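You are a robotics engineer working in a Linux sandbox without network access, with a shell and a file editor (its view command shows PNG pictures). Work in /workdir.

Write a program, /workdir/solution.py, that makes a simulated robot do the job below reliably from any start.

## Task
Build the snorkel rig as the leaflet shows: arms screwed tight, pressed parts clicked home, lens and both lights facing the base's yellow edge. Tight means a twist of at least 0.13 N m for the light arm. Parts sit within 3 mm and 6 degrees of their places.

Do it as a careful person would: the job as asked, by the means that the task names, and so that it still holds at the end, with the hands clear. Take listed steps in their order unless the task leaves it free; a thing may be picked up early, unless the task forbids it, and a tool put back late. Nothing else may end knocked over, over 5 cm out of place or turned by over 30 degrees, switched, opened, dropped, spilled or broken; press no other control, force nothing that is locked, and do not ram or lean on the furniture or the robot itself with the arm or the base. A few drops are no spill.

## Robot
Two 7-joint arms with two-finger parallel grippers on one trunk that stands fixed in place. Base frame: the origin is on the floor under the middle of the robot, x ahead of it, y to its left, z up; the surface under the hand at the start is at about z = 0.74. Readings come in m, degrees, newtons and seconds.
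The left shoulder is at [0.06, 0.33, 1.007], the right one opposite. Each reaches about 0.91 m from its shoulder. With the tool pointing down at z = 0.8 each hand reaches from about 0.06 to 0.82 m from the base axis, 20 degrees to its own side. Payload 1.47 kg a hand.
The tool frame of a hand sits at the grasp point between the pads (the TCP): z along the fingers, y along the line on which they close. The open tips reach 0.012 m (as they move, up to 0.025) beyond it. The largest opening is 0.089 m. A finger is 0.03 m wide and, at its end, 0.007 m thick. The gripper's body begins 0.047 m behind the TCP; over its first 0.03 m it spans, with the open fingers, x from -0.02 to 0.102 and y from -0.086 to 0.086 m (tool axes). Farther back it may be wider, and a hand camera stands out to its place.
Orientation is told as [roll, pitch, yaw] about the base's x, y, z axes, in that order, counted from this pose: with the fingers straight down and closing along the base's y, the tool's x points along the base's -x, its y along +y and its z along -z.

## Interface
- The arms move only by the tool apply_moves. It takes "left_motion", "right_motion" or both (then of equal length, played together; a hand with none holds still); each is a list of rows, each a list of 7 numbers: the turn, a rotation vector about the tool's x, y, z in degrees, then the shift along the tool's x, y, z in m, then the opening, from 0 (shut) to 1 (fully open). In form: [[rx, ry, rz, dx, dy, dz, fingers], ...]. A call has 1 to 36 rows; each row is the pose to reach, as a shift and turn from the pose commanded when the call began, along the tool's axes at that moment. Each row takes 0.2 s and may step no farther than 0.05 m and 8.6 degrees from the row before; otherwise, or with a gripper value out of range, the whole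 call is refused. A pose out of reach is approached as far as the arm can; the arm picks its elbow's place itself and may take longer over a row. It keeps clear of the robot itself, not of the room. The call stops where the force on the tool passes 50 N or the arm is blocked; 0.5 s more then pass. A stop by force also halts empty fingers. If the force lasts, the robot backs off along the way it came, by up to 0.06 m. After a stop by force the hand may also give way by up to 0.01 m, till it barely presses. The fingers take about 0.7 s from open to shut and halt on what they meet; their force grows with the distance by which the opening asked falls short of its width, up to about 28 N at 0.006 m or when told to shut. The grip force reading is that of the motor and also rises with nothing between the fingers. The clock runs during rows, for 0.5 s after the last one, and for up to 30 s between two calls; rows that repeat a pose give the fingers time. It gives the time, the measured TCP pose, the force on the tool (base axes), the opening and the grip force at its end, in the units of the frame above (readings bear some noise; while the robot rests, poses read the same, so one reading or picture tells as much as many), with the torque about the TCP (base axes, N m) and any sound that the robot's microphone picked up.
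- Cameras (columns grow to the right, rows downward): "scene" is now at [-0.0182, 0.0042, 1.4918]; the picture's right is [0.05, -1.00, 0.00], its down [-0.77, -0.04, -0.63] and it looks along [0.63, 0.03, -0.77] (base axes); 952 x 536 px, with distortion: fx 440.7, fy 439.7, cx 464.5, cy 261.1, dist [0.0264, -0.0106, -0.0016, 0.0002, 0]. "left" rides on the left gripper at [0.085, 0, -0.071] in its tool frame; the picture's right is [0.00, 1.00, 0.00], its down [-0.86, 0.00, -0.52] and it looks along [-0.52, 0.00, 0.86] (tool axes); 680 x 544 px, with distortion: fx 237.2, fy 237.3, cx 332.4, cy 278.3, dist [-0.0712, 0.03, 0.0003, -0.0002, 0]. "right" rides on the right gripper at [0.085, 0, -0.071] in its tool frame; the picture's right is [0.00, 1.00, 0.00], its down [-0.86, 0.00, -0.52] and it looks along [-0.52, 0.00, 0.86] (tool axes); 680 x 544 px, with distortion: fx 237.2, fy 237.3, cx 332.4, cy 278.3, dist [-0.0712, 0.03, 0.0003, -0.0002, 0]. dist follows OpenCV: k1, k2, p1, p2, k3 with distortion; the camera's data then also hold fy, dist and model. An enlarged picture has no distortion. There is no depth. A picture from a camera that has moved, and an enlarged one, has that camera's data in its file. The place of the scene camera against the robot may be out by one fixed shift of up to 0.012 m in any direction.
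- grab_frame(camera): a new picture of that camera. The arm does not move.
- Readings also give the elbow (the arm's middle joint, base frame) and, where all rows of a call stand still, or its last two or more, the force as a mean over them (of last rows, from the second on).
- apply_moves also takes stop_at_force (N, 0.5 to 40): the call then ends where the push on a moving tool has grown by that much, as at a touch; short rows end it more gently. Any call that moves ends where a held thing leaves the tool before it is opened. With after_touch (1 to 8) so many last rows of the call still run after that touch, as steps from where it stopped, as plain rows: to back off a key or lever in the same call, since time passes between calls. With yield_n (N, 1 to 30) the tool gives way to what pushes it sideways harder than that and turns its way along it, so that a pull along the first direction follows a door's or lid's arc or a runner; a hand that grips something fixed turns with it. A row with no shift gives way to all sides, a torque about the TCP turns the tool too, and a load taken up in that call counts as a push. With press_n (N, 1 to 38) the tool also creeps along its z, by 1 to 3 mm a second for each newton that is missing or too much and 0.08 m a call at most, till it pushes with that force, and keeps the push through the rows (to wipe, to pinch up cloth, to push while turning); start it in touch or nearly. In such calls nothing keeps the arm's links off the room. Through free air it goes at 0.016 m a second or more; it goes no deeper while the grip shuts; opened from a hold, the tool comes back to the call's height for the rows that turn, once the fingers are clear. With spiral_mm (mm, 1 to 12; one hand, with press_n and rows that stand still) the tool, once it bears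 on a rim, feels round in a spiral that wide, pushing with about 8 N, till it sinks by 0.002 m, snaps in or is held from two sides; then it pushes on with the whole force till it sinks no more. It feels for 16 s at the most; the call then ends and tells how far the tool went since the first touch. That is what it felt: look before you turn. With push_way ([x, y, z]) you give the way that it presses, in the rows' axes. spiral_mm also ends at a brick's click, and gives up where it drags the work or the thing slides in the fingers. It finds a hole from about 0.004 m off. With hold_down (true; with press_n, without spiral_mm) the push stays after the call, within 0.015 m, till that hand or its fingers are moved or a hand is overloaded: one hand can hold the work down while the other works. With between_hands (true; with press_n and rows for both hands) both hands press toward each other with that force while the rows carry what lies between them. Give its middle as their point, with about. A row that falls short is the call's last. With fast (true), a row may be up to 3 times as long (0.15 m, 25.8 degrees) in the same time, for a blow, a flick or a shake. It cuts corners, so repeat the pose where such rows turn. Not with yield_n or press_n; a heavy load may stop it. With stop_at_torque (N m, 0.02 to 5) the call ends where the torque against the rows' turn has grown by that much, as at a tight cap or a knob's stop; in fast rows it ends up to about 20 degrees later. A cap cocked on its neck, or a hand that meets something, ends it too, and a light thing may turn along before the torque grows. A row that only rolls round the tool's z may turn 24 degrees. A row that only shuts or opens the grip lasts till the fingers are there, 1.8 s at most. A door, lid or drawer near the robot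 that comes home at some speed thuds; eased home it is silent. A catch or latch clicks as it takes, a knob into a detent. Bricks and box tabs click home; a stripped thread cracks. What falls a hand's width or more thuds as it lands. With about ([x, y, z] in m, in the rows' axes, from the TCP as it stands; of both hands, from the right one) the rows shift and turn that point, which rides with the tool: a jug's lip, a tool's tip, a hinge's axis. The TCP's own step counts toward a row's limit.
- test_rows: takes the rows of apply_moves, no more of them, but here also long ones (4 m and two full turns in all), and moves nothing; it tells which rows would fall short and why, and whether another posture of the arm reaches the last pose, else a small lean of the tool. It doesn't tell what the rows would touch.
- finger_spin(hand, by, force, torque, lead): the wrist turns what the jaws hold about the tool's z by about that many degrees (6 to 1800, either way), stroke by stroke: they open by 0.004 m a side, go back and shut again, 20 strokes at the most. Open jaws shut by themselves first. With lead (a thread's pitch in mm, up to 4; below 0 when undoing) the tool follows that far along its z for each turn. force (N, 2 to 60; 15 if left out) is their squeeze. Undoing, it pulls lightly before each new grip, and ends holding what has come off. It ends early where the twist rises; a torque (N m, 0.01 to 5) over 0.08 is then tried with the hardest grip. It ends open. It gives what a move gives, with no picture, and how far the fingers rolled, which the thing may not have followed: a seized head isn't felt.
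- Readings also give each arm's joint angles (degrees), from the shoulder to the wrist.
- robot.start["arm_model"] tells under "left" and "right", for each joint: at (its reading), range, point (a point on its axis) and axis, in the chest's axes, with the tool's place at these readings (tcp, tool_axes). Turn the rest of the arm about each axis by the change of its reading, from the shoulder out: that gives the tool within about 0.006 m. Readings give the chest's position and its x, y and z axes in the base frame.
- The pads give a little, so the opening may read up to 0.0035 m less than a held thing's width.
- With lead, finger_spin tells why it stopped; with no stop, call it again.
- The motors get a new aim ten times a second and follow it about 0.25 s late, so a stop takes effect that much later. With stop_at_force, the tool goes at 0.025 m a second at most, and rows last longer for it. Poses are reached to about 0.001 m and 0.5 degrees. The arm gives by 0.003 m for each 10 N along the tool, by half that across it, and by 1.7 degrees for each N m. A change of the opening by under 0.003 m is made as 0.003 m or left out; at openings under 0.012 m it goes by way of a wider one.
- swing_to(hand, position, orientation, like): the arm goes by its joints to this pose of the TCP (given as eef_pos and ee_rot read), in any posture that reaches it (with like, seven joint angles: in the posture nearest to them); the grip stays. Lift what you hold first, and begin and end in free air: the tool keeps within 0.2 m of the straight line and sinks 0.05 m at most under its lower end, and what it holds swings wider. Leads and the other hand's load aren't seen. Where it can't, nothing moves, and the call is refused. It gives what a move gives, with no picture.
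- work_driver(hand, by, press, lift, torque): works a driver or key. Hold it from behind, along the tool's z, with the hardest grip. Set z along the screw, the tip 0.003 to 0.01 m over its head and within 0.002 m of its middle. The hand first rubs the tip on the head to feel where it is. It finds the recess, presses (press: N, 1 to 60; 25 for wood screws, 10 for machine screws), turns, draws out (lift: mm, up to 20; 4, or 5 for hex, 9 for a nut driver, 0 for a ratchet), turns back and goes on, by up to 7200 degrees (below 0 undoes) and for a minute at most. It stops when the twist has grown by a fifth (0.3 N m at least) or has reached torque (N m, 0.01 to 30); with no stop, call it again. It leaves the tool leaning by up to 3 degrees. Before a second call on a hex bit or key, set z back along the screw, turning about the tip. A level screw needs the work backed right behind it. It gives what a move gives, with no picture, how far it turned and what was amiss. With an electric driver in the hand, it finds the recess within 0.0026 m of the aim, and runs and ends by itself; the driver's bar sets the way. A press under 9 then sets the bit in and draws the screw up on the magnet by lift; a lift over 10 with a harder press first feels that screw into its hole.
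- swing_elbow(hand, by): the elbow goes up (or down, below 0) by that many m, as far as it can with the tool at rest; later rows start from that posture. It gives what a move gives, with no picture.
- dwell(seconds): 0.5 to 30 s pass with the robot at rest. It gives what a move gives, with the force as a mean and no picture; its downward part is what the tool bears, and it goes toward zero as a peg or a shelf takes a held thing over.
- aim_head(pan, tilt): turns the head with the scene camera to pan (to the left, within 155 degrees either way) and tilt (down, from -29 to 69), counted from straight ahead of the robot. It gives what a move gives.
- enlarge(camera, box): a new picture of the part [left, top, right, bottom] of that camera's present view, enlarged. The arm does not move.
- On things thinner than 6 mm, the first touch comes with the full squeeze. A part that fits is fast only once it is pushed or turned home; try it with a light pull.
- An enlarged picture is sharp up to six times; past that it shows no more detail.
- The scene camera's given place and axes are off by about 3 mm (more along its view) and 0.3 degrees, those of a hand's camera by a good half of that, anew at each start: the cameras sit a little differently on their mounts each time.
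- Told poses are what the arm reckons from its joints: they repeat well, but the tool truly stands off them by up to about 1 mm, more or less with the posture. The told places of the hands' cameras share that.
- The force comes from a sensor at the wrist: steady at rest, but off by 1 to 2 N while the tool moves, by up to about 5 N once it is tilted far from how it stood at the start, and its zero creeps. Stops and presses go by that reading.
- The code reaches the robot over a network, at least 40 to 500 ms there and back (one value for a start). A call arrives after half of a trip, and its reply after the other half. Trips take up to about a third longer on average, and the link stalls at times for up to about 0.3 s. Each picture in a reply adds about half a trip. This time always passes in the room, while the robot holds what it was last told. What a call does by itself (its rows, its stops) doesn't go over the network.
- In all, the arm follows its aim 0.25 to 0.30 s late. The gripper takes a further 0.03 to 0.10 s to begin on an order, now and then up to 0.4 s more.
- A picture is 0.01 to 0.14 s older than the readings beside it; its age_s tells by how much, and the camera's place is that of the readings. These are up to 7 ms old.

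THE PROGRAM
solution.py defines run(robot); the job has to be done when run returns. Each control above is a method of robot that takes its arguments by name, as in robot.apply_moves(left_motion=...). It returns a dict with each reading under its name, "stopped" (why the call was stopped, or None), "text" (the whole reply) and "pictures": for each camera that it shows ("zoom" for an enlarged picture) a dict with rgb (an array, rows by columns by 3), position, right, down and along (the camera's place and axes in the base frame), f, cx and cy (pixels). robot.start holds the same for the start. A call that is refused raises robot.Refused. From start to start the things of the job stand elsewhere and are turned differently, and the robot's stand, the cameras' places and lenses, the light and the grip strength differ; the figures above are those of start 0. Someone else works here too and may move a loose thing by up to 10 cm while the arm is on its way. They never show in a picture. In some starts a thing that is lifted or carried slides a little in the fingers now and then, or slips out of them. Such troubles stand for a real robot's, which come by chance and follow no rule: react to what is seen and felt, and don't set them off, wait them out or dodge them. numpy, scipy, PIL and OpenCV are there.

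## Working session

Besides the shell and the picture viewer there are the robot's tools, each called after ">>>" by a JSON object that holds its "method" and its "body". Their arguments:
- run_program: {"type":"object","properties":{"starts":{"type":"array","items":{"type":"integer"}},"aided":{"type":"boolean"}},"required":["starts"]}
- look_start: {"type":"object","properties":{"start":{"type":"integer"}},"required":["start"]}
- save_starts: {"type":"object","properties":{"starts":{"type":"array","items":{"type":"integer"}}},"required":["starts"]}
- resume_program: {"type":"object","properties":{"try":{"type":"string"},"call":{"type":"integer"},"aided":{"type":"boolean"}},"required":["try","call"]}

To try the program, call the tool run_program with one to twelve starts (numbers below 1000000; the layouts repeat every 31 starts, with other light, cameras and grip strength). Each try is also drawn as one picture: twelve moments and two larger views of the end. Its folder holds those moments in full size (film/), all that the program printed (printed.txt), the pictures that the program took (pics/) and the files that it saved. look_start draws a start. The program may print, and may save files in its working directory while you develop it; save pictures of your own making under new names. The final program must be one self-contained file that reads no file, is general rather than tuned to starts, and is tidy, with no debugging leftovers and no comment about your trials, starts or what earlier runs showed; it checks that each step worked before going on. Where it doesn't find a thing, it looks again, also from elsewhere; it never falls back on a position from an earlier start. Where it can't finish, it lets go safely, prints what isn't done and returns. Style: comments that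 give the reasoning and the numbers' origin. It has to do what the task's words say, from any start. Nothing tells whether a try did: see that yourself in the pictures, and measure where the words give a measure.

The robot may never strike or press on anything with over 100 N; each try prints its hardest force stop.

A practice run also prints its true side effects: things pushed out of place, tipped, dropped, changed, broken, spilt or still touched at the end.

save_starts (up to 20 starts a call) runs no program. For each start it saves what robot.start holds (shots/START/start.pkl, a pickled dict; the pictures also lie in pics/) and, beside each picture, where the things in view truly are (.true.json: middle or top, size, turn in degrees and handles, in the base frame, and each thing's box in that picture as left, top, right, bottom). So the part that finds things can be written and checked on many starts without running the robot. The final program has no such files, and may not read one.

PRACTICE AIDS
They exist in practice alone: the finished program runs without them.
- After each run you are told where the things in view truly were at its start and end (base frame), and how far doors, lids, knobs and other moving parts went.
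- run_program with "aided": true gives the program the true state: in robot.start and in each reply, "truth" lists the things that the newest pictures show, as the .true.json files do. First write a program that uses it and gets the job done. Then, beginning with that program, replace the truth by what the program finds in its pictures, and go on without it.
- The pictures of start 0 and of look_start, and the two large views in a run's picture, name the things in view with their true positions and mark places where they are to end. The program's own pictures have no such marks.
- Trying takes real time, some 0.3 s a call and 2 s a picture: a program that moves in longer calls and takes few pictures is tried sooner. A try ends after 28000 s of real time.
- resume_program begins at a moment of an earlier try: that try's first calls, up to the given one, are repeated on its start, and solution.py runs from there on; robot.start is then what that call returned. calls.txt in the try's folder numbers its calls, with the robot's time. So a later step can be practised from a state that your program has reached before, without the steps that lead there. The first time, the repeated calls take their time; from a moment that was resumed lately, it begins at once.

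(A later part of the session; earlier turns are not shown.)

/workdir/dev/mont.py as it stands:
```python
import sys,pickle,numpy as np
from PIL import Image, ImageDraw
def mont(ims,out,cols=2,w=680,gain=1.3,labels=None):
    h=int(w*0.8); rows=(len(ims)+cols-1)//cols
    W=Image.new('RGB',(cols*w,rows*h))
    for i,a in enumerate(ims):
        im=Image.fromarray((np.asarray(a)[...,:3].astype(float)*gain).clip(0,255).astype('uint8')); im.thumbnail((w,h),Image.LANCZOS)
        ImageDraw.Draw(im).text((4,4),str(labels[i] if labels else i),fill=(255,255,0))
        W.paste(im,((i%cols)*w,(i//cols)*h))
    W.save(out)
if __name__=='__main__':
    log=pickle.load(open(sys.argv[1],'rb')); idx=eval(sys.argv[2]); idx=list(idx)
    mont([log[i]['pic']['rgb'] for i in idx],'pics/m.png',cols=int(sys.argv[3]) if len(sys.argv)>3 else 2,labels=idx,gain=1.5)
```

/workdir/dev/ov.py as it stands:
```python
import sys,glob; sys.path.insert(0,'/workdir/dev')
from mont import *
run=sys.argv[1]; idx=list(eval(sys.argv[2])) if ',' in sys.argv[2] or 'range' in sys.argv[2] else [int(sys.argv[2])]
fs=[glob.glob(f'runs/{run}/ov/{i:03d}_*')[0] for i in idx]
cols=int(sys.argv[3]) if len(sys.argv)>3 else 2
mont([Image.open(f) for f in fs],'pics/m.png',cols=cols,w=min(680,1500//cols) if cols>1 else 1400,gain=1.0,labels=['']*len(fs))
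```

```bash
cd /workdir; dev/lg 032_start132 | awk '$1+0>=1460' | cut -c1-170 | head -70; echo; dev/lg 032_start132 | awk '$1+0>=1020 && $1+0<=1075' | cut -c1-170; grep -n "apply" dev/trace.py | head
```

```text
1460c714 apply l d[-0.9 1.6 -5.3] F[1.2, -0.9, 2.8] Tz0.01 w61.4 
1461c715 apply l d[-1.8 2.4 -4.9] F[0.6, 0.3, -1.5] Tz0.0 w61.4 
1462c716 apply l d[-1.8 2.2 -4.7] F[0.6, 0.2, -1.5] Tz0.01 w61.4 
1462c716 STUCK
1464c717 TROUBLE the light doesn't go in
1464c717 ===== light [100 0 207.5] cpu399
1468c719 go l [398 201 792]y150l[-5 -9] 4s 
1468c720 hold light w61.4 d[0.4 -0.1 -2.9]r[0.1 0 0.1] [0.7 0.85] #162
1476c726 inspect light l [380.6 213.1 751.6]y150.4l80.0 d[-0.1 1.9 -7.2]r[39.7 69.4 0.4] 0.92 n1 #163
1482c728 STUDY light
1488c730 go r [380 174 855]y-122l[0 0] 6s 
1488c731 inspect light r [378.5 213.5 750 ]y151.2l80.0 d[-2.2 0.2 -1.5]r[0.2 0 -0.3] 0.91 n1 #164
1502c735 go l [386 170 854]y70l[0 0] 14s 
1502c736 inspect light l [380.4 212.4 750.8]y149.5l79.7 d[2 -0.9 0.9]r[-0.5 -0.1 0.4] 0.8 n2 #165
1502c736 ROUTE light 3.5s l0(0.5)d16w62 l0(0.6)d16w62 l40(1.8)d16w62 l40(2.4)d16w62
1518c739 go l [405 198 831]y151l[0 0] 16s 
1518c740 inspect light l [380.1 212.1 751.7]y150.7l79.8 d[-0.2 -0.3 0.4]r[-0.1 -0.2 0.2] 0.78 n3 #166
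1531c743 inspect light l d[0.4 0.6 0.2]r[0.2 0.1 0 ] 0.88 n3 #167
1536c746 ROUTE light held 1.9s l0(0.6)d16w62 l40(1.8)d16w62 l40(2.4)d16w62
1542c748 go l [343 226 796]y-120l[0 0] 6s 
1542c749 hold light w62.2 d[-0.1 -0.1 0.8]r[-0.2 0.1 0 ] [0.9 0.92] #168
1550c756 inspect light l [328.9 200.7 751.1]y-119.4l80.2 d[0.2 -0.1 -0.4]r[-0.1 0.2 0.1] 0.96 n1 #169
1550c756 route light 0.4s l40(1.8)d16w62 l40(2.4)d16w62
1560c758 NEAR l wrist off 49 gap 244 [367 268 816]y60l[-35 20] [-96 97 90 138 -56 86 -77]
1560c758 go l [368 268 816]y60l[-35 20] 9s 
1560c759 inspect light l [329.1 200.9 751.4]y-118.9l80.1 d[0.3 0.2 0 ]r[0.1 0.2 -0.2] 0.95 n2 #170
1561c760 NEAR l wrist off 50 gap 228 [361 257 801]y60l[-35 20] [-96 97 87 140 -58 84 -77]
1564c762 inspect light l d[-0.2 -0.2 -0.4]r[-0.1 0.2 0 ] 0.95 n3 #171
1575c767 go l [328 22 1021]y11l[7 -39] 6s 
1575c770 hold light w62.2 d[0.2 0 0.2]r[-0.3 0 -0.3] [0.91] #172
1575c770 rig d[0.3 2 0.5]r[0.1 -0.1 0.1] met0.64/7 #173
1575c770 mouth arm d[1.6 1.1 -0.2]r[0 0 0] met0.89 #174
1583c772 apply l d[-0.4 -1.1 0.5] F[0.6, 0.2, 0.4] Tz0.02 w62.2 FORCE 
1584c773 apply l d[-0.4 -1.2 0.4] F[0.9, 0.8, 2.5] Tz0.02 w62.2 
1585c774 apply l d[-0.4 -1.1 0.3] F[-0.5, 0.9, 6.6] Tz0.02 w62.2 
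1586c775 apply l d[-0.3 -1.3 0.1] F[-2.8, 3.8, 13.8] Tz0.07 w62.2 
1587c776 apply l d[-0.4 -1.2 0 ] F[-2.4, 3.4, 17.9] Tz0.07 w62.2 
1588c777 apply l d[-0.9 -1.1 -0.9] F[-2.9, 4.5, 20.7] Tz0.09 w62.2 {'heard': 'snap'}
1590c778 apply l d[-1 -0.7 -0.9] F[1.7, -1.1, 8.1] Tz0.05 w62.2 
1593c781 verify light seated d[-2.3 -1.4 -0.4]r[0.3 -0.4 -0.2] [0.93 0.93 1 ] #175
1600c782 END cpu439

1020c448 apply r d[1.5 0.2 0.5] F[-2.5, -5.0, 16.9] Tz0.0 w25.9 {'heard': 'snap'}
1021c449 apply r d[1.5 0.1 0.5] F[1.3, 2.2, 6.7] Tz0.01 w25.9 
1024c452 verify level seated d[1.5 -0.7 0 ]r[0.4 0 -0.7] [0.92 0.92 1 ] #105
1024c452 ===== light [-100 0 207.5] cpu258
1028c454 route light 0.3s l39(1.9)d16w62 l40(2.7)d16w62
1034c458 go l [440 345 866]y-178l[0 0] 6s 
1034c459 inspect light l [482.7 340.6 739.9]y-105.2l19.8 d[-0.7 1.8 -5.6]r[57.2 -15 1.5] 0.96 n1 #106
1034c459 route light 0.2s l10(0.7)d22w62 l10(0.5)d22w62
1041c462 go l [489 361 835]y-105l[-9 3] 7s 
1041c463 inspect light l [482.8 340.6 740.1]y-105.1l19.7 d[0 0 0.2]r[0 0 0.1] 0.9 n2 #107
1045c466 inspect light l d[0 0 0.3]r[0.1 0.2 0.1] 0.72 n3 #108
1072c472 go l [463 49 1014]y-169l[2 -10] 5s 
1072c475 hold light w62.2 d[0.4 -0.2 0.2]r[0 -0.9 0.2] [0.83 0.81] #109
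1072c475 rig d[2.3 -1.4 1.9]r[-0.1 -0.1 -0.6] met0.67/23 #110
1072c475 mouth arm d[0.4 -0.6 0 ]r[0 0 0] met0.58 #111
23:            if k in('apply_moves','finger_spin','swing_to','dwell'):
26:                st=r['stopped']; st='FORCE' if st and 'as much as was asked' in st and k=='apply_moves' else st
```

```bash
cd /workdir; dev/lg 032_start124 | awk '$1+0>=1330' | cut -c1-150 | head -190
```

```text
1330c507 apply r d[-0.5 0.3 6 ] F[-0.6, -0.6, 0.7] Tz-0.02 w26.0 FORCE 
1331c508 apply r d[-0.5 0.3 6 ] F[-0.7, -0.6, 0.4] Tz-0.01 w26.0 
1333c509 apply r d[-0.6 0.3 6 ] F[-0.4, -0.6, 0.8] Tz-0.01 w26.0 FORCE 
1334c510 apply r d[-0.6 0.3 6 ] F[-0.8, -0.5, 0.8] Tz-0.01 w26.0 
1334c511 hold level w26.0 d[0 0 0]r[0 -0.1 0 ] [0.97 0.97] #121
1337c512 apply r {'press_n': 5, 'spiral_mm': 3} d[-0.5 -0.1 0.7] F[-0.8, -0.3, 1.9] Tz-0.02 w26.0 it sank and bears again, or is held from two sides
1338c513 apply r d[-0.5 -0.1 0.6] F[-1.8, -1.8, 6.3] Tz-0.02 w26.0 
1339c514 apply r d[-0.5 0 0.5] F[-2.2, -2.6, 8.2] Tz-0.03 w26.0 
1340c515 apply r d[-0.5 -0.1 0.5] F[-1.7, -1.1, 9.1] Tz-0.03 w26.0 
1341c516 apply r d[-0.5 -0.1 0.4] F[-2.9, -3.0, 14.0] Tz-0.03 w26.0 
1342c517 apply r d[-0.6 -0.1 0.3] F[-2.3, -4.6, 18.5] Tz-0.03 w26.0 
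1343c518 apply r d[-0.5 -0.1 -0.9] F[-2.6, -5.0, 22.8] Tz-0.04 w26.0 {'heard': 'snap'}
1344c519 apply r d[-0.5 -0.2 -0.9] F[0.3, 0.0, 11.6] Tz-0.04 w26.0 
1347c522 verify level seated d[-0.1 0 -0.2]r[-0.1 0 0.1] [0.9 0.9 1 ] #122
1347c522 ===== light [-100 0 207.5] cpu501
1352c524 route light 0.2s l36(2.3)d16w62 l40(3.1)d16w62
1358c528 go l [483 448 866]y-164l[0 0] 6s 
1358c529 inspect light l [526.8 451.4 740.7]y-120.9l16.5 d[3.4 -0.2 -4.5]r[51.1 -30.4 3.3] 0.93 n1 #123
1358c529 route light 0.3s l7(0.4)d22w62 l10(0.7)d22w62
1364c532 go l [535 465 837]y-121l[-6 3] 6s 
1364c533 inspect light l [526.9 451.4 741.2]y-120.8l16.5 d[0.1 0 0.5]r[0.1 0.2 0 ] 0.93 n2 #124
1368c536 inspect light l d[-0.1 0 0.2]r[-0.7 0.5 -0.1] 0.93 n3 #125
1379c541 go l [541 -39 1017]y116l[-9 -4] 5s 
1379c544 hold light w62.0 d[0.2 0.3 0.1]r[-0.1 -0.2 0.9] [0.86] #126
1379c544 rig d[1.8 1.7 -0.7]r[0 -0.2 -0.5] met0.62/7 #127
1379c544 mouth arm d[1.5 -0.4 0.1]r[0 0 0] met0.90 #128
1388c546 apply l d[-0.5 -0.7 -0.7] F[0.8, -0.2, 2.7] Tz-0.03 w62.0 
1388c547 apply l d[-0.5 -0.7 -0.7] F[0.3, 0.0, 3.5] Tz-0.02 w62.0 
1390c548 apply l d[-0.5 -0.7 -0.8] F[0.0, 1.5, 7.6] Tz-0.03 w62.0 
1391c549 apply l d[-0.6 -0.7 -0.8] F[-0.7, 2.6, 11.7] Tz-0.03 w62.0 
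1392c550 apply l d[-0.6 -0.7 -0.8] F[-0.7, 3.6, 15.8] Tz-0.03 w62.0 
1393c551 apply l d[-0.7 -0.7 -0.8] F[-0.4, 3.4, 21.0] Tz-0.02 w62.0 
1394c552 apply l d[-0.8 -0.8 -1.6] F[-0.7, 3.9, 23.8] Tz-0.02 w62.0 
1395c553 apply l d[-0.8 -0.7 -1.6] F[3.4, -1.2, 13.6] Tz-0.02 w62.0 
1396c554 apply l d[-1 0.1 -1.7] F[2.4, -2.5, 5.5] Tz-0.03 w62.0 
1397c555 apply l d[-1.2 0.5 -1.6] F[1.8, -2.2, 2.9] Tz-0.03 w62.0 
1398c556 apply l d[-1.4 1.5 -1.5] F[0.6, -1.1, 0.7] Tz-0.04 w62.0 
1398c556 STUCK
1401c559 go l [541 -39 1017]y116l[-9 -5] 2s 
1401c562 hold light w62.0 d[-0.3 -0.2 -0.1]r[0.2 0.4 -0.5] [0.87] #129
1401c562 rig d[2 -0.5 0.2]r[-0.2 -0.2 -0.1] met0.67/7 #130
1401c562 mouth arm d[1.5 -0.2 0 ]r[0 0 0] met0.90 #131
1410c564 apply l d[-0.6 0 -2.3] F[1.0, -0.5, -0.3] Tz-0.05 w62.0 
1411c565 apply l d[-0.5 0 -2.3] F[0.7, 0.2, 2.8] Tz-0.04 w62.0 
1412c566 apply l d[-0.5 -0.2 -2.3] F[-0.5, 2.8, 6.0] Tz-0.04 w62.0 
1413c567 apply l d[-0.5 -0.1 -2.3] F[-0.5, 2.7, 11.1] Tz-0.04 w62.0 
1414c568 apply l d[-0.5 -0.1 -2.3] F[-1.6, 4.4, 16.6] Tz-0.04 w62.0 
1415c569 apply l d[-0.4 -0.3 -2.3] F[-1.9, 5.4, 20.3] Tz-0.05 w62.0 
1416c570 apply l d[-0.4 -0.7 -3.4] F[-1.2, 4.1, 23.7] Tz-0.04 w62.0 
1417c571 apply l d[-0.4 -0.6 -3.4] F[3.6, -3.0, 13.6] Tz-0.03 w62.0 
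1418c572 apply l d[-0.5 -0.4 -3.3] F[3.1, -2.8, 5.9] Tz-0.02 w62.0 
1419c573 apply l d[-0.7 0.6 -3.3] F[1.0, -1.9, 2.7] Tz-0.02 w62.0 
1420c574 apply l d[-0.7 1.1 -3.3] F[0.9, -1.8, 2.3] Tz-0.02 w62.0 
1420c574 STUCK
1422c575 TROUBLE the light doesn't go in
1422c575 ===== light [-100 0 207.5] cpu516
1427c577 go l [339 181 803]y150l[-5 -8] 5s 
1427c578 hold light w62.0 d[-0.4 -0.2 -1 ]r[0 0 -0.1] [0.87 0.87] #132
1434c584 inspect light l [322.9 192 751.7]y150.3l80.0 d[2.2 0.7 -7.1]r[39.9 69.4 0.2] 0.91 n1 #133
1440c586 STUDY light
1445c589 go l [308 205 855]y153l[0 0] 5s 
1445c590 inspect light l [323.2 192.3 751.9]y149.9l80.0 d[0.3 0.3 0.2]r[-0.1 0 0 ] 0.87 n1 #134
1458c594 go r [280 154 856]y-29l[0 0] 13s 
1458c595 inspect light r [323.2 192.5 751.4]y150.5l80.1 d[-0.1 0.2 -0.6]r[0.1 0 0 ] 0.82 n2 #135
1458c595 ROUTE light 1.2s r0(0.6)d22w62 r0(0.4)d22w62 r40(1.3)d16w62 r40(2.4)d16w62
1468c598 go r [348 178 825]y-30l[0 0] 11s 
1468c599 inspect light r [322.7 191.6 751.4]y151.1l80.1 d[-0.5 -0.8 0 ]r[0.2 0 0.1] 0.85 n3 #136
1481c602 inspect light r d[-0.1 0.1 0 ]r[-0.1 0 0.2] 0.79 n3 #137
1494c605 ROUTE light held 0.7s r0(0.4)d22w62 r40(1.3)d16w62 r40(2.4)d16w62
1498c607 go r [337 34 790]y-120l[0 0] 4s 
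1498c608 hold light w62.0 d[0.2 0.1 0 ]r[0.2 0 -0.2] [0.84 0.83] #138
1506c614 inspect light r [351.5 59.1 751.6]y60.0l79.9 d[0 0 0.3]r[-0.1 0 -0.2] 0.91 n1 #139
1506c614 route light 0.4s r40(1.3)d16w62 r40(2.4)d16w62
1511c616 NEAR r wrist off 61 gap 296 [312 -8 815]y-120l[35 -21] [-58 80 83 159 -127 50 57]
1511c616 go r [312 -8 816]y-120l[35 -20] 5s 
1511c617 inspect light r [351.4 58.3 750.8]y60.9l80.1 d[-0.1 -0.8 -0.6]r[0 -0.2 0 ] 0.9 n2 #140
1512c618 NEAR r wrist off 63 gap 283 [319 2 798]y-120l[35 -20] [-54 81 79 156 -130 51 58]
1515c620 inspect light r d[0.3 0.6 3.3]r[19.2 -11.4 0.3] 0.86 n3 #141
1521c621 NEAR r wrist off 61 gap 298 [311 -11 816]y-120l[35 -20] [-59 79 83 160 -126 50 57]
1521c621 TROUBLE the light has moved
1521c621 ===== light [-100 0 207.5] cpu558
1527c624 STUDY light
1532c626 go l [318 66 858]y134l[0 0] 5s 
1532c627 inspect light l [352.9 59.1 752.2]y58.6l80.0 d[1 0.3 -1.8]r[-19.1 11.8 -1 ] 0.85 n1 #142
1544c632 go r [332 75 856]y-68l[0 0] 13s 
1544c633 inspect light r [351.6 58.8 750.7]y55.9l80.1 d[-1 -0.4 -1.5]r[0.4 0.5 0.8] 0.82 n2 #143
1544c633 route light 0.4s r40(1.3)d16w62 r40(2.4)d16w62
1556c636 NEAR r wrist off 68 gap 291 [313 -9 815]y-120l[35 -20] [-57 72 83 158 -127 44 61]
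1556c636 go r [312 -9 816]y-120l[35 -20] 12s 
1556c637 inspect light r [351.3 58.8 751.1]y61.4l80.0 d[-0.4 0 -0.3]r[-0.2 -0.3 -0.3] 0.82 n3 #144
1565c638 NEAR r wrist off 69 gap 277 [319 3 800]y-120l[35 -20] [-52 73 80 155 -130 45 63]
1568c640 inspect light r d[-0.1 0 0 ]r[-0.1 -0.2 -0.1] 0.83 n3 #145
1584c645 go r [568 -93 1022]y-65l[-36 -18] 6s 
1584c648 hold light w62.0 d[0.1 0 0.2]r[0.1 0 -0.1] [0.89] #146
1584c648 rig d[-3.5 -0.5 -0.1]r[-0.1 0.3 0.2] met0.83/7 #147
1584c648 mouth arm d[1.5 -0.2 -0.2]r[0 0 0] met0.90 #148
1589c650 apply r d[0.2 -0.3 12.2] F[-0.2, -0.1, 0.7] Tz-0.02 w62.0 FORCE 
1590c651 apply r d[0.1 -0.3 12.2] F[-0.2, 0.1, 0.7] Tz-0.01 w62.0 
1592c652 apply r d[0.1 -0.3 12.2] F[-0.1, 0.0, 0.8] Tz-0.02 w62.0 FORCE 
1593c653 apply r d[0 -0.9 12.7] F[-0.4, -0.4, -0.3] Tz0.01 w62.0 
1593c654 hold light w62.0 d[0.1 0 0 ]r[0 0 -0.1] [0.89 0.89] #149
1593c654 PECK
1594c655 apply r d[2.2 -1.5 12.6] F[-0.5, -0.2, -0.4] Tz0.0 w62.0 
1596c656 apply r d[2 -1.3 12.2] F[-0.6, 0.1, 0.7] Tz-0.02 w62.0 FORCE 
1597c657 apply r d[1.1 0.4 13 ] F[-0.5, -0.1, -0.4] Tz0.0 w62.0 
1599c658 apply r d[1 0.8 12.2] F[-0.3, -0.1, 1.1] Tz0.0 w62.0 FORCE 
1600c659 apply r d[-0.1 0.8 13.1] F[-0.3, -0.2, -0.1] Tz-0.01 w62.0 
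1602c660 apply r d[-0.5 1.1 11.9] F[-0.2, -0.1, 1.3] Tz-0.03 w62.0 FORCE 
1603c661 apply r d[-1.7 -1.4 13.2] F[-0.4, -0.3, -0.6] Tz0.0 w62.0 
1604c662 apply r d[-1.8 -0.9 12.2] F[-0.7, -0.2, 0.9] Tz0.0 w62.0 FORCE 
1606c663 apply r d[-0.6 -3 13.3] F[-0.5, 0.1, -0.4] Tz-0.02 w62.0 
1607c664 apply r d[-1.1 -2.5 12.1] F[-0.5, 0.0, 0.5] Tz-0.02 w62.0 FORCE 
1608c665 apply r d[0.9 -2.7 12.8] F[-0.4, -0.3, -0.4] Tz0.0 w62.0 
1610c666 apply r d[0.8 -2.4 12 ] F[-0.6, -0.1, 0.9] Tz0.0 w62.0 FORCE 
1611c667 apply r d[2.8 0.2 13 ] F[-0.6, -0.3, -0.3] Tz0.02 w62.0 
1613c668 apply r d[2.5 0.7 12 ] F[-0.6, -0.4, 0.8] Tz0.01 w62.0 FORCE 
1614c669 apply r d[0.3 1.8 13.3] F[-0.5, 0.0, -0.1] Tz-0.02 w62.0 
1616c670 apply r d[-0.3 2 12.3] F[-0.2, -0.4, 0.3] Tz0.01 w62.0 FORCE 
1617c671 apply r d[-2.9 0 12.7] F[-0.3, -0.4, -0.4] Tz-0.01 w62.0 
1618c672 apply r d[-3 0.1 12.3] F[-0.6, -0.1, 1.1] Tz-0.01 w62.0 FORCE 
1620c673 apply r d[-3.2 -2.7 12.8] F[-0.2, -0.2, -0.3] Tz-0.02 w62.0 
1621c674 apply r d[-3.1 -2.7 12.2] F[-0.6, -0.1, 0.9] Tz0.01 w62.0 FORCE 
1622c675 apply r d[-0.7 -5.2 13.1] F[-0.2, -0.2, -0.1] Tz-0.02 w62.0 
1624c676 apply r d[-0.8 -4.8 12.3] F[-0.6, -0.5, 1.1] Tz-0.02 w62.0 FORCE 
1625c677 apply r d[2.8 -3.4 12.5] F[-0.4, -0.4, -0.1] Tz0.0 w62.0 
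1627c678 apply r d[2.5 -3.1 12.1] F[-0.5, 0.0, 1.0] Tz-0.02 w62.0 FORCE 
1628c679 apply r d[3.9 -2.4 12.8] F[-0.4, -0.1, -0.3] Tz-0.02 w62.0 
1630c680 apply r d[3.4 -1 12.1] F[-1.0, -0.2, 0.9] Tz0.04 w62.0 FORCE 
1631c681 apply r d[1.7 1.5 13.1] F[-0.3, -0.3, -0.6] Tz-0.02 w62.0 
1632c682 apply r d[1.5 1.9 12 ] F[-0.4, 0.1, 0.5] Tz-0.03 w62.0 FORCE 
1634c683 apply r d[-2.5 1.8 12.9] F[-0.5, -0.2, -0.3] Tz-0.01 w62.0 
1635c684 apply r d[-2.6 2 12.1] F[-0.3, -0.1, 0.7] Tz-0.03 w62.0 FORCE 
1636c685 apply r d[-4.7 -1.4 12.8] F[-0.3, 0.2, -0.3] Tz-0.03 w62.0 
1638c686 apply r d[-4.9 -1.5 11.9] F[-0.5, -0.1, 0.5] Tz-0.02 w62.0 FORCE 
1639c687 apply r d[-2.5 -4.9 13.4] F[-0.3, 0.1, -0.2] Tz-0.03 w62.0 
1641c688 apply r d[-2.8 -4.7 12 ] F[-0.4, -0.2, 1.2] Tz-0.02 w62.0 FORCE 
1642c689 apply r d[1 -6 13] F[-0.3, -0.3, -0.6] Tz-0.02 w62.0 
1644c690 apply r d[1.2 -5.8 11.6] F[-0.3, -0.3, 0.9] Tz0.0 w62.0 FORCE 
1644c690 STUCK
1647c694 go r [566 -93 1022]y-65l[-36 -18] 2s 
1647c697 hold light w62.0 d[0 0 0]r[0 0 0] [0.89] #150
1647c697 rig d[1 0.5 -0.1]r[0.2 0 -0.2] met0.84/7 #151
1647c697 mouth arm d[1.5 -0.2 -0.2]r[0 0 0] met0.90 #152
1653c699 apply r d[-0.7 0.5 12.7] F[-0.4, -0.5, 0.6] Tz0.01 w62.0 FORCE 
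1654c700 apply r d[-0.7 1.6 13.4] F[-0.5, -0.4, -0.3] Tz0.01 w62.0 
1654c701 hold light w62.0 d[0 0 0]r[0 0 -0.1] [0.9 0.9] #153
1654c701 PECK
1655c702 apply r d[0.4 1.5 13 ] F[-0.6, -0.2, -0.3] Tz0.02 w62.0 
1657c703 apply r d[1.2 1.6 12.6] F[-0.8, -0.2, 1.0] Tz0.0 w62.0 FORCE 
1658c704 apply r d[0.2 1.9 12.9] F[-0.5, -0.1, -0.3] Tz0.01 w62.0 
1660c705 apply r d[0.4 2.4 12.5] F[-0.2, -0.5, 0.7] Tz0.0 w62.0 FORCE 
1661c706 apply r d[-1.9 2.1 12.7] F[-0.4, 0.0, -0.4] Tz-0.01 w62.0 
1662c707 apply r d[-1.9 2.3 12.5] F[-0.6, -0.4, 0.7] Tz0.01 w62.0 FORCE 
1664c708 apply r d[-2 0 13.6] F[-0.4, -0.4, -0.2] Tz0.01 w62.0 
1665c709 apply r d[-2.3 0.6 12.5] F[-0.6, -0.1, 0.8] Tz0.0 w62.0 FORCE 
1666c710 apply r d[-1.3 -1.9 13.4] F[-0.5, -0.1, -0.4] Tz-0.01 w62.0 
1668c711 apply r d[-1.4 -1.6 12.5] F[-0.7, -0.1, 0.9] Tz0.0 w62.0 FORCE 
1669c712 apply r d[0.6 -1.7 13.2] F[-0.6, -0.1, -0.4] Tz0.01 w62.0 
1671c713 apply r d[0.4 -1.8 12.4] F[0.0, 0.2, 0.4] Tz0.01 w62.0 FORCE 
1672c714 apply r d[2.9 0.9 13 ] F[-0.5, 0.2, -0.4] Tz-0.01 w62.0 
1674c715 apply r d[2.7 1.1 12.5] F[-0.4, 0.3, 0.5] Tz-0.04 w62.0 FORCE 
1675c716 apply r d[0.5 2 12.9] F[-0.4, -0.2, -0.2] Tz0.0 w62.0 
1676c717 apply r d[0.7 2.1 12.8] F[-0.4, -0.4, 0.7] Tz0.02 w62.0 FORCE 
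1678c718 apply r d[-2.4 -0.2 13.3] F[-0.4, -0.2, -0.3] Tz-0.01 w62.0 
1679c719 apply r d[-2.3 0 12.6] F[-0.3, -0.5, 0.8] Tz0.01 w62.0 FORCE 
1680c720 apply r d[-2.2 -3.8 12.9] F[-0.2, -0.1, -0.5] Tz-0.02 w62.0 
1682c721 apply r d[-2.3 -3.5 12.4] F[-0.4, 0.1, 0.9] Tz-0.02 w62.0 FORCE 
1683c722 apply r d[0.9 -5.5 13.1] F[-0.3, -0.3, -0.4] Tz-0.02 w62.0 
1685c723 apply r d[1.2 -5.8 11.9] F[-0.1, -0.1, 0.7] Tz-0.04 w62.0 FORCE 
1686c724 apply r d[4 -4.7 12.6] F[-0.3, -0.2, -0.5] Tz-0.02 w62.0 
1688c725 apply r d[3.9 -4.5 11.5] F[-0.2, -0.3, 0.5] Tz-0.02 w62.0 FORCE 
1689c726 apply r d[4.7 -3.1 13.6] F[-0.4, -0.2, -0.4] Tz0.0 w62.0 
1690c727 apply r d[5.1 -3.4 12 ] F[-0.2, -0.4, 0.8] Tz0.0 w62.0 FORCE 
1692c728 apply r d[2.9 -0.5 12.8] F[-0.3, -0.3, -0.1] Tz-0.01 w62.0 
1693c729 apply r d[2.8 -0.3 12.6] F[-0.7, -0.4, 1.0] Tz0.01 w62.0 FORCE 
1694c730 apply r d[-0.4 -0.6 13.6] F[-0.3, -0.1, -0.5] Tz-0.02 w62.0 
1696c731 apply r d[-0.1 -0.1 12.5] F[-0.2, 0.0, 0.8] Tz-0.04 w62.0 FORCE 
1697c732 apply r d[-2.2 -3.5 13.3] F[-0.4, -0.1, -0.4] Tz-0.02 w62.0 
1699c733 apply r d[-2.4 -3.4 12.4] F[-0.4, -0.2, 0.6] Tz-0.02 w62.0 FORCE 
1700c734 apply r d[-0.3 -6.8 13.3] F[-0.5, 0.0, -0.9] Tz-0.01 w62.0 
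1702c735 apply r d[-0.2 -7.4 11.5] F[-0.6, -0.2, 0.7] Tz0.01 w62.0 FORCE 
1703c736 apply r d[3.1 -6.6 13 ] F[-0.5, -0.3, -0.6] Tz0.0 w62.0 
1705c737 apply r d[2.9 -6.6 11.2] F[-0.4, -0.2, 0.3] Tz-0.02 w62.0 FORCE 
1705c737 STUCK
1706c738 TROUBLE the light doesn't go in
1706c738 ===== light [-100 0 207.5] cpu589
1715c741 go r [411 -360 808]y180l[0 40] 9s 
1715c742 hold light w62.0 d[0 0 0]r[-0.1 0 -0.2] [0.89 0.89] #154
1724c749 inspect light r [411.4 -360.5 741.5]y0.5l0.3 d[11.4 -0.4 1.4]r[0.3 0 0.5] 0.9 n1 #155
1732c751 swing r [-77 -34 27 122 15 89 -14] [-142 52 136 119 -34 101 40] 3s 
```

```bash
cd /workdir; dev/lg 032_start124 | awk '$1+0>=1720' | cut -c1-150 | head -50; cat src/30_hand.py
```

```text
1724c749 inspect light r [411.4 -360.5 741.5]y0.5l0.3 d[11.4 -0.4 1.4]r[0.3 0 0.5] 0.9 n1 #155
1732c751 swing r [-77 -34 27 122 15 89 -14] [-142 52 136 119 -34 101 40] 3s 
1732c752 STUDY light
1736c755 go r [372 -362 863]y174l[0 0] 4s 
1736c756 inspect light r [409.8 -359.8 740.3]y-2.6l0.1 d[-1.5 0.9 -1.1]r[-0.3 0.1 -3.1] 0.92 n1 #156
1743c758 go r [326 -392 862]y54l[0 0] 6s 
1743c759 inspect light r [409.8 -360.3 740.5]y-2.8l0.2 d[0 -0.6 0.2]r[0.1 0.1 -0.2] 0.88 n2 #157
1743c759 route light 0.5s r10(0.3)d30w62 r10(0.6)d30w62
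1749c762 go r [399 -360 829]y177l[0 -10] 6s 
1749c763 inspect light r [409.8 -360.3 740.5]y-2.8l0.2 d[0 0 0.5]r[0.1 0.2 0 ] 0.9 n3 #158
1753c766 inspect light r d[0.3 0.2 -0.4]r[0 0 -0.5] 0.89 n3 #159
1763c771 go r [571 -103 1009]y-65l[9 4] 5s 
1763c774 hold light w61.7 d[-0.5 0.1 -0.2]r[0 -0.2 -0.5] [0.9] #160
1763c774 rig d[1 -0.7 -0.9]r[0.1 -0.1 0 ] met0.64/7 #161
1763c774 mouth arm d[1.5 -0.2 0 ]r[0 0 0] met0.84 #162
1771c776 apply r d[-0.2 0.5 1.2] F[-0.6, 0.0, 1.5] Tz0.0 w61.7 FORCE 
1772c777 apply r d[-0.2 0.5 1.1] F[-0.5, 0.1, 3.2] Tz-0.01 w61.7 
1773c778 apply r d[-0.2 0.6 1 ] F[-1.4, -1.2, 8.5] Tz0.0 w61.7 
1774c779 apply r d[-0.2 0.6 0.9] F[-2.4, -2.7, 13.1] Tz-0.01 w61.7 
1775c780 apply r d[-0.4 0.4 -0.5] F[-1.5, -3.2, 16.0] Tz-0.02 w61.7 {'heard': 'snap'}
1776c781 apply r d[-0.3 0.4 -0.5] F[-0.4, 1.3, 7.7] Tz-0.05 w61.7 
1780c784 verify light seated d[-0.7 -1.2 0.4]r[0.1 -1.9 -0.1] [0.91 0.91 1 ] #163
1780c784 ===== light [100 0 207.5] cpu601
1785c786 route light 0.2s l35(1.1)d22w62 l20(1.7)d22w62
1790c789 go l [674 412 861]y-172l[0 0] 6s 
1790c790 inspect light l [788.3 448.3 751 ]y60.3l80.0 d[9.3 1.8 -6.5]r[21.3 -12.9 -0.7] 0.92 n1 #164
1790c790 route light 0.3s l40(1.4)d16w62 l40(2.9)d16w62
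1797c793 go l [749 381 816]y-120l[34 -20] 7s 
1797c794 inspect light l [788 447.6 748.1]y57.3l74.4 d[-0.1 -0.2 -1.1]r[-4.5 3.3 -0.4] 0.88 n2 #165
1808c797 inspect light l d[-0.2 -0.3 2 ]r[4.5 -3.3 0.7] 0.85 n3 #166
1826c802 go l [480 86 1020]y-65l[-36 -17] 6s 
1826c805 hold light w62.0 d[0.5 -0.1 0.4]r[0.3 -0.1 0.5] [0.92] #167
1826c805 rig d[1.7 0.4 0.5]r[0.2 0 0 ] met0.69/7 #168
1826c805 mouth arm d[0.1 -0.2 -0.1]r[0 0 0] met0.87 #169
1834c807 apply l d[-1 0.7 1.4] F[0.8, -0.7, 1.1] Tz-0.04 w62.0 FORCE 
1835c808 apply l d[-0.9 0.6 1.3] F[0.9, -1.1, 3.3] Tz-0.06 w62.0 
1836c809 apply l d[-0.8 0.6 1.2] F[-3.3, 2.0, 7.8] Tz-0.06 w62.0 
1837c810 apply l d[-0.9 0.7 1.1] F[-3.6, 2.4, 12.0] Tz-0.07 w62.0 
1838c811 apply l d[-0.8 0.8 1 ] F[-4.7, 3.0, 15.4] Tz-0.09 w62.0 
1839c812 apply l d[-0.8 0.9 1.1] F[-4.7, 2.9, 19.4] Tz-0.08 w62.0 
1840c813 apply l d[-1.1 0.9 -0.1] F[-6.7, 3.4, 23.0] Tz-0.08 w62.0 {'heard': 'snap'}
1841c814 apply l d[-1.4 1 -0.1] F[3.6, -3.8, 10.9] Tz-0.05 w62.0 
1844c817 verify light seated d[-0.7 -0.7 0.2]r[0.3 -0.7 0.4] [0.94 0.94 1 ] #170
1848c818 END cpu623
# ----------------------------------------------------------------------------------------------
# The hands
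# ----------------------------------------------------------------------------------------------

HANGING = np.diag([-1.0, 1.0, -1.0])  # the tool's axes at roll = pitch = yaw = 0
WIDEST = 0.089
MOST_ROWS = 36
HOME_JOINTS = np.array([-140.0, 55, 145, 127, -30, 100, 35])  # elbow up and out, each joint well inside its range
UPPER_ARM = Shape(lambda s: s.rod(95, (-90, 300)), 30.0)  # from the shoulder, as wide as the head sees it
GIVE = np.array([0.15, 0.15, 0.3]) * MM  # for each newton, along the tool's axes, as the robot's description has it
THREAD_LEAD = 1.25  # mm a turn, as on the posts' 8 mm threads
# N m, call by call: well over the 0.13 asked for, and under the 0.22 at which pads of the usual
# strength slip. The thread's three turns take up the first call; the last two are for a weak grip.
TWISTS = (0.19, 0.19, 0.17, 0.15)


class Trouble(Exception):
    """A move didn't do what it should; the table is looked over and the step is taken up again."""


class Blocked(Trouble):
    """The arm didn't get to a pose; that pose is no good for another try."""


def tool_axes(yaw, lean=(0.0, 0.0)):
    """The tool turned by yaw about the vertical, then leaned by a level rotation vector (degrees)."""
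    return Rotation.from_rotvec([*lean, 0], degrees=True).as_matrix() @ turn(UP, yaw) @ HANGING


def yaw_and_lean(T):
    axis = np.cross(-UP, T[:3, 2])
    lean = unit(axis) * np.degrees(np.arctan2(np.linalg.norm(axis), -T[2, 2]))
    return yaw_of(Rotation.from_rotvec(-lean, degrees=True).as_matrix() @ T[:3, :3] @ HANGING), lean[:2]


class Hand:
    """One arm with its gripper: keeps the readings and turns wanted poses into rows."""

    def __init__(self, robot, name):
        self.robot, self.name = robot, name
        self.side = 1 if name == "left" else -1
        self.shoulder = np.array([0.06, 0.33 * self.side, 1.007])
        self.clicked = False
        self.read(robot.start)
        # The commanded pose. The arm follows it more closely than the readings' noise of 0.3 mm.
        self.aim = self.pose
        self.unloaded = self.force
        self.fingers = 1.0
        self.held = self.hold = None  # the thing in the jaws, and its pose in the tool's frame
        self.width = self.firmness = self.sunk = None  # of that grasp, and how far the thing has slid out of it
        # Out to its own side, where neither the hand nor the arm hides the table from the head.
        self.home = pose((0.32, 0.53 * self.side, 1.1), tool_axes(180 + 40 * self.side))
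        self.camera = HandCamera(self)

    def read(self, reply):
        def value(key):
            return np.array(reply[f"{self.name}_{key}"], float)
        axes = Rotation.from_euler("xyz", value("ee_rot"), degrees=True).as_matrix() @ HANGING
        self.pose = pose(value("eef_pos"), axes)
        self.force, self.opening, self.joints = value("wrist_force"), float(value("opening")), value("joint angles")
        self.elbow = value("elbow")
        self.clicked |= bool(re.search("snap|click", str(reply.get("heard"))))
        return reply

    def upper_arm(self):
        return UPPER_ARM, pose(self.shoulder, resting(self.shoulder - self.elbow).T)

    def wrist(self, tcp, along, forearm=None):
        """Where the forearm ends: 0.247 m up the tool and 0.076 m aside, by robot.start["arm_model"].

        Aside is toward the side that the forearm comes from, which for a stretched arm is the shoulder's.
        """
        axle = tcp - 0.247 * along
        inward = self.shoulder - axle if forearm is None else forearm
        return axle + 0.076 * unit(inward - along * (inward * along).sum(-1, keepdims=True))

    def wrists(self, T):
        """The places where the wrist may be for a tool pose, since the arm picks its elbow's place itself:
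        raised, and swung to either side. The links of 0.298 and 0.351 m tell how steep the forearm is.

        On both arms the wrist's motor stands out 45 mm farther to the right, so each place is given twice.
        """
        straight = self.wrist(T[:3, 3], T[:3, 2])
        span, inward = np.linalg.norm(self.shoulder - straight), unit(self.shoulder - straight)
        steep = np.arccos(min(1.0, (span ** 2 + 0.351 ** 2 - 0.298 ** 2) / (2 * span * 0.351))) + np.radians(13)
        aside, swing = unit(np.cross(inward, UP)), np.radians([[-40], [0], [40]])
        raised = np.cos(swing) * np.cross(aside, inward) + np.sin(swing) * aside
        forearms = np.vstack([inward, np.cos(steep) * inward + np.sin(steep) * raised])
        places = self.wrist(T[:3, 3], T[:3, 2], forearms)
        return np.vstack([places, places + 0.045 * unit(np.cross(forearms, T[:3, 2]))])

    def effort(self, T, slack=0.0, rolls=True):
        """How awkward tool poses are for this arm: about 0 at ease, 1 near a limit, infinite beyond.

        Upper arm and forearm make 0.648 m; the last joint ends with the camera toward the forearm.
        """
        tcp, along, camera = T[..., :3, 3], T[..., :3, 2], T[..., :3, 0]
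        arm = self.wrist(tcp, along) - self.shoulder
        stretch, arm = np.linalg.norm(arm, axis=-1), unit(arm)
        bend = (arm * along).sum(-1)
        roll = np.degrees(np.arccos(np.clip((unit(arm - along * bend[..., None]) * camera).sum(-1), -1, 1))) * rolls
        beyond = (stretch > 0.644 + slack) | (stretch < 0.17 - slack) | (roll > 150)
        return np.where(beyond, np.inf, np.maximum(0, (stretch - 0.54) / 0.09) ** 2 + (roll / 150) ** 4 + 0.1 * roll / 150)

    def bearing(self, position):
        return np.degrees(np.arctan2(position[1] - self.shoulder[1], position[0] - self.shoulder[0]))

    def roll(self, T):
        """The wrist's turn for a pose, 0 with the camera straight away from the shoulder.

        The last joint ends at 175 degrees either way, so no move may take this through 180.
        """
        return wrapped(yaw_and_lean(T)[0] - self.bearing(T[:3, 3]) - 180)

    def present_roll(self):
        roll = self.roll(self.aim)
        return roll - 360 * np.round((roll - self.side * self.joints[6]) / 360)

    def steps(self, poses, metres=0.048, degrees=8.0):
        """Poses a row apart along straight lines from the present aim through these poses."""
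        here, roll, out = self.aim, self.present_roll(), []
        for there in poses:
            lean, next_lean = yaw_and_lean(here)[1], yaw_and_lean(there)[1]
            next_roll = self.roll(there)
            if abs(wrapped(next_roll - roll)) < 25 and abs(roll + wrapped(next_roll - roll)) < 205:
                next_roll = roll + wrapped(next_roll - roll)
            yaw = roll + self.bearing(here[:3, 3]) + 180
            spin = next_roll + self.bearing(there[:3, 3]) + 180 - yaw
            swing = abs(spin) + np.linalg.norm(next_lean - lean)
            n = int(np.ceil(max(distance(here, there) / metres, swing / degrees, 1)))
            out += [pose(here[:3, 3] + (there[:3, 3] - here[:3, 3]) * t, tool_axes(yaw + spin * t, lean + (next_lean - lean) * t))
                    for t in np.arange(1, n + 1) / n]
            here, roll = there, next_roll
        return out

    def rows(self, poses):
        """Rows for these poses. A turn is counted on past 180 degrees, so that it doesn't go back the long way."""
        rows, last = [], np.zeros(3)
        for move in (inverse(self.aim) @ T for T in poses):
            vector = Rotation.from_matrix(move[:3, :3]).as_rotvec(degrees=True)
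            last = min(vector, vector - 360 * unit(vector), key=lambda v: np.linalg.norm(v - last))
            rows.append([*map(float, last), *map(float, move[:3, 3]), self.fingers])
        return rows

    def reaches(self, poses):
        """Whether the arm, from its present posture, could follow these poses to within 8 mm and 3 degrees."""
        poses = poses[::-1][::-(-len(poses) // MOST_ROWS)][::-1]
        text = self.robot.test_rows(**{f"{self.name}_motion": self.rows(poses)})["text"]
        return all(float(metres) < 0.008 and float(degrees) < 3
                   for metres, degrees in re.findall(r"short by ([\d.]+) m and ([\d.]+) degrees", text))

    def play(self, poses, **options):
        """Plays poses as rows; gives why the arm stopped, or None. Jaws that close right up have lost their part."""
        stopped = None
        for i in range(0, len(poses), MOST_ROWS):
            chunk = poses[i:i + MOST_ROWS]
            reply = self.read(self.robot.apply_moves(**{f"{self.name}_motion": self.rows(chunk)}, **options))
            stopped = reply["stopped"] or next((note for note in reply if "leant on" in note), None)
            self.aim = self.pose if stopped else chunk[-1]
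            if self.held and self.opening < 0.5 * self.width:
                thing, self.held = self.held, None
                hanging = self.pose @ self.hold
                thing.lose(thing.kind.lying(hanging[:3, :3], *carry(hanging, thing.kind.shape.middle)[:2], TABLE_Z))
                self.set_opening(self.width)  # shut, the jaws might take hold of the post that the part was on
                raise Trouble(f"the {thing.kind.name} slipped out of the hand")
            if stopped:
                break
        return stopped

    def follow(self, poses):
        """Goes through free air by poses a row apart and comes to rest; tells whether it got there.

        An arm that falls short doesn't stop the call, so only the readings tell. One that meets
        something goes two rows back along its way.
        """
        way = [self.aim, *poses]
        for i in range(0, len(poses), MOST_ROWS - 1):
            stretch = poses[i:i + MOST_ROWS - 1]
            for attempt in itertools.count():
                if self.play([*stretch, stretch[-1]]):
                    reached = np.argmin([distance(T, self.aim) + 0.005 * angle_between(T, self.aim) for T in way])
                    self.play(self.steps([way[max(0, reached - 2)]]))
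                    return False
                if distance(self.pose, self.aim) < 2 * MM and angle_between(self.pose, self.aim) < 1.5:
                    break
                self.aim = self.pose
                stretch = self.steps(stretch[-1:])
                if attempt == 2 or len(stretch) > 4:
                    return False
        return True

    def move(self, *poses, metres=0.048):
        if not self.follow(self.steps(poses, metres)):
            raise Blocked(f"the {self.name} hand didn't get through")

    def feel(self, by, metres=0.002, force=4):
        """Shifts straight by a vector till the hand touches something; tells whether it did.

        A stop comes 0.25 s late, so at 2 mm a row a touch of 4 N peaks at some 12 N.
        """
        start, n = self.aim, max(1, int(np.ceil(np.linalg.norm(by) / metres)))
        stopped = self.play([shifted(start, by * t) for t in np.arange(1, n + 1) / n], stop_at_force=force)
        if stopped and "row's line" in stopped:
            self.aim = shifted(start, unit(by) * (unit(by) @ (self.pose - start)[:3, 3]))
        return bool(stopped)

    def grope(self, by, metres):
        """As feel, but a touch counts only if it comes again, since the force reading jitters on the move."""
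        goal = self.aim[:3, 3] + by
        for attempt in range(4):
            before = self.aim
            if not self.feel(goal - before[:3, 3], 0.002 if attempt % 2 else metres):
                return False
            if attempt and distance(before, self.aim) < 1.2 * MM:
                break
        return True

    def load(self):
        return self.force - self.unloaded

    def bear(self, push):
        """One step toward pushing straight down with this force.

        A plain push would also shove sideways by half as much, since the arm gives unevenly.
        """
        axes = self.aim[:3, :3]
        self.play([shifted(self.aim, axes @ (GIVE * ((self.load() - push * UP) @ axes)))] * 2)

    def set_opening(self, width):
        fingers = float(np.clip(width / WIDEST, 0, 1))
        if fingers != self.fingers or abs(width - self.opening) > 3 * MM:
            self.fingers = fingers
            self.play([self.aim])

    def swing_home(self):
        """Goes home by the joints, which also undoes a posture that has drifted toward their limits."""
        angles = Rotation.from_matrix(self.home[:3, :3] @ HANGING).as_euler("xyz", degrees=True)
        with contextlib.suppress(self.robot.Refused):
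            self.read(self.robot.swing_to(hand=self.name, position=self.home[:3, 3].tolist(),
                                          orientation=angles.tolist(), like=HOME_JOINTS.tolist()))
            self.aim = self.pose
        if distance(self.aim, self.home) > 0.02:
            self.move(self.home)

    def spin(self, degrees, twist):
        """Turns what the jaws hold on its thread by up to so many degrees; gives whether it came tight, and how far it went."""
        reply = self.read(self.robot.finger_spin(hand=self.name, by=degrees, lead=np.copysign(THREAD_LEAD, degrees),
                                                 torque=twist))
        self.aim = self.pose
        return "torque" in str(reply["stopped"]), reply.get("fingers rolled", 0)
```

```bash
cd /workdir; python3 dev/ov.py 032_start124 139,141,145,146,148,149,154,155,156 3
```

```text
(no output)
```

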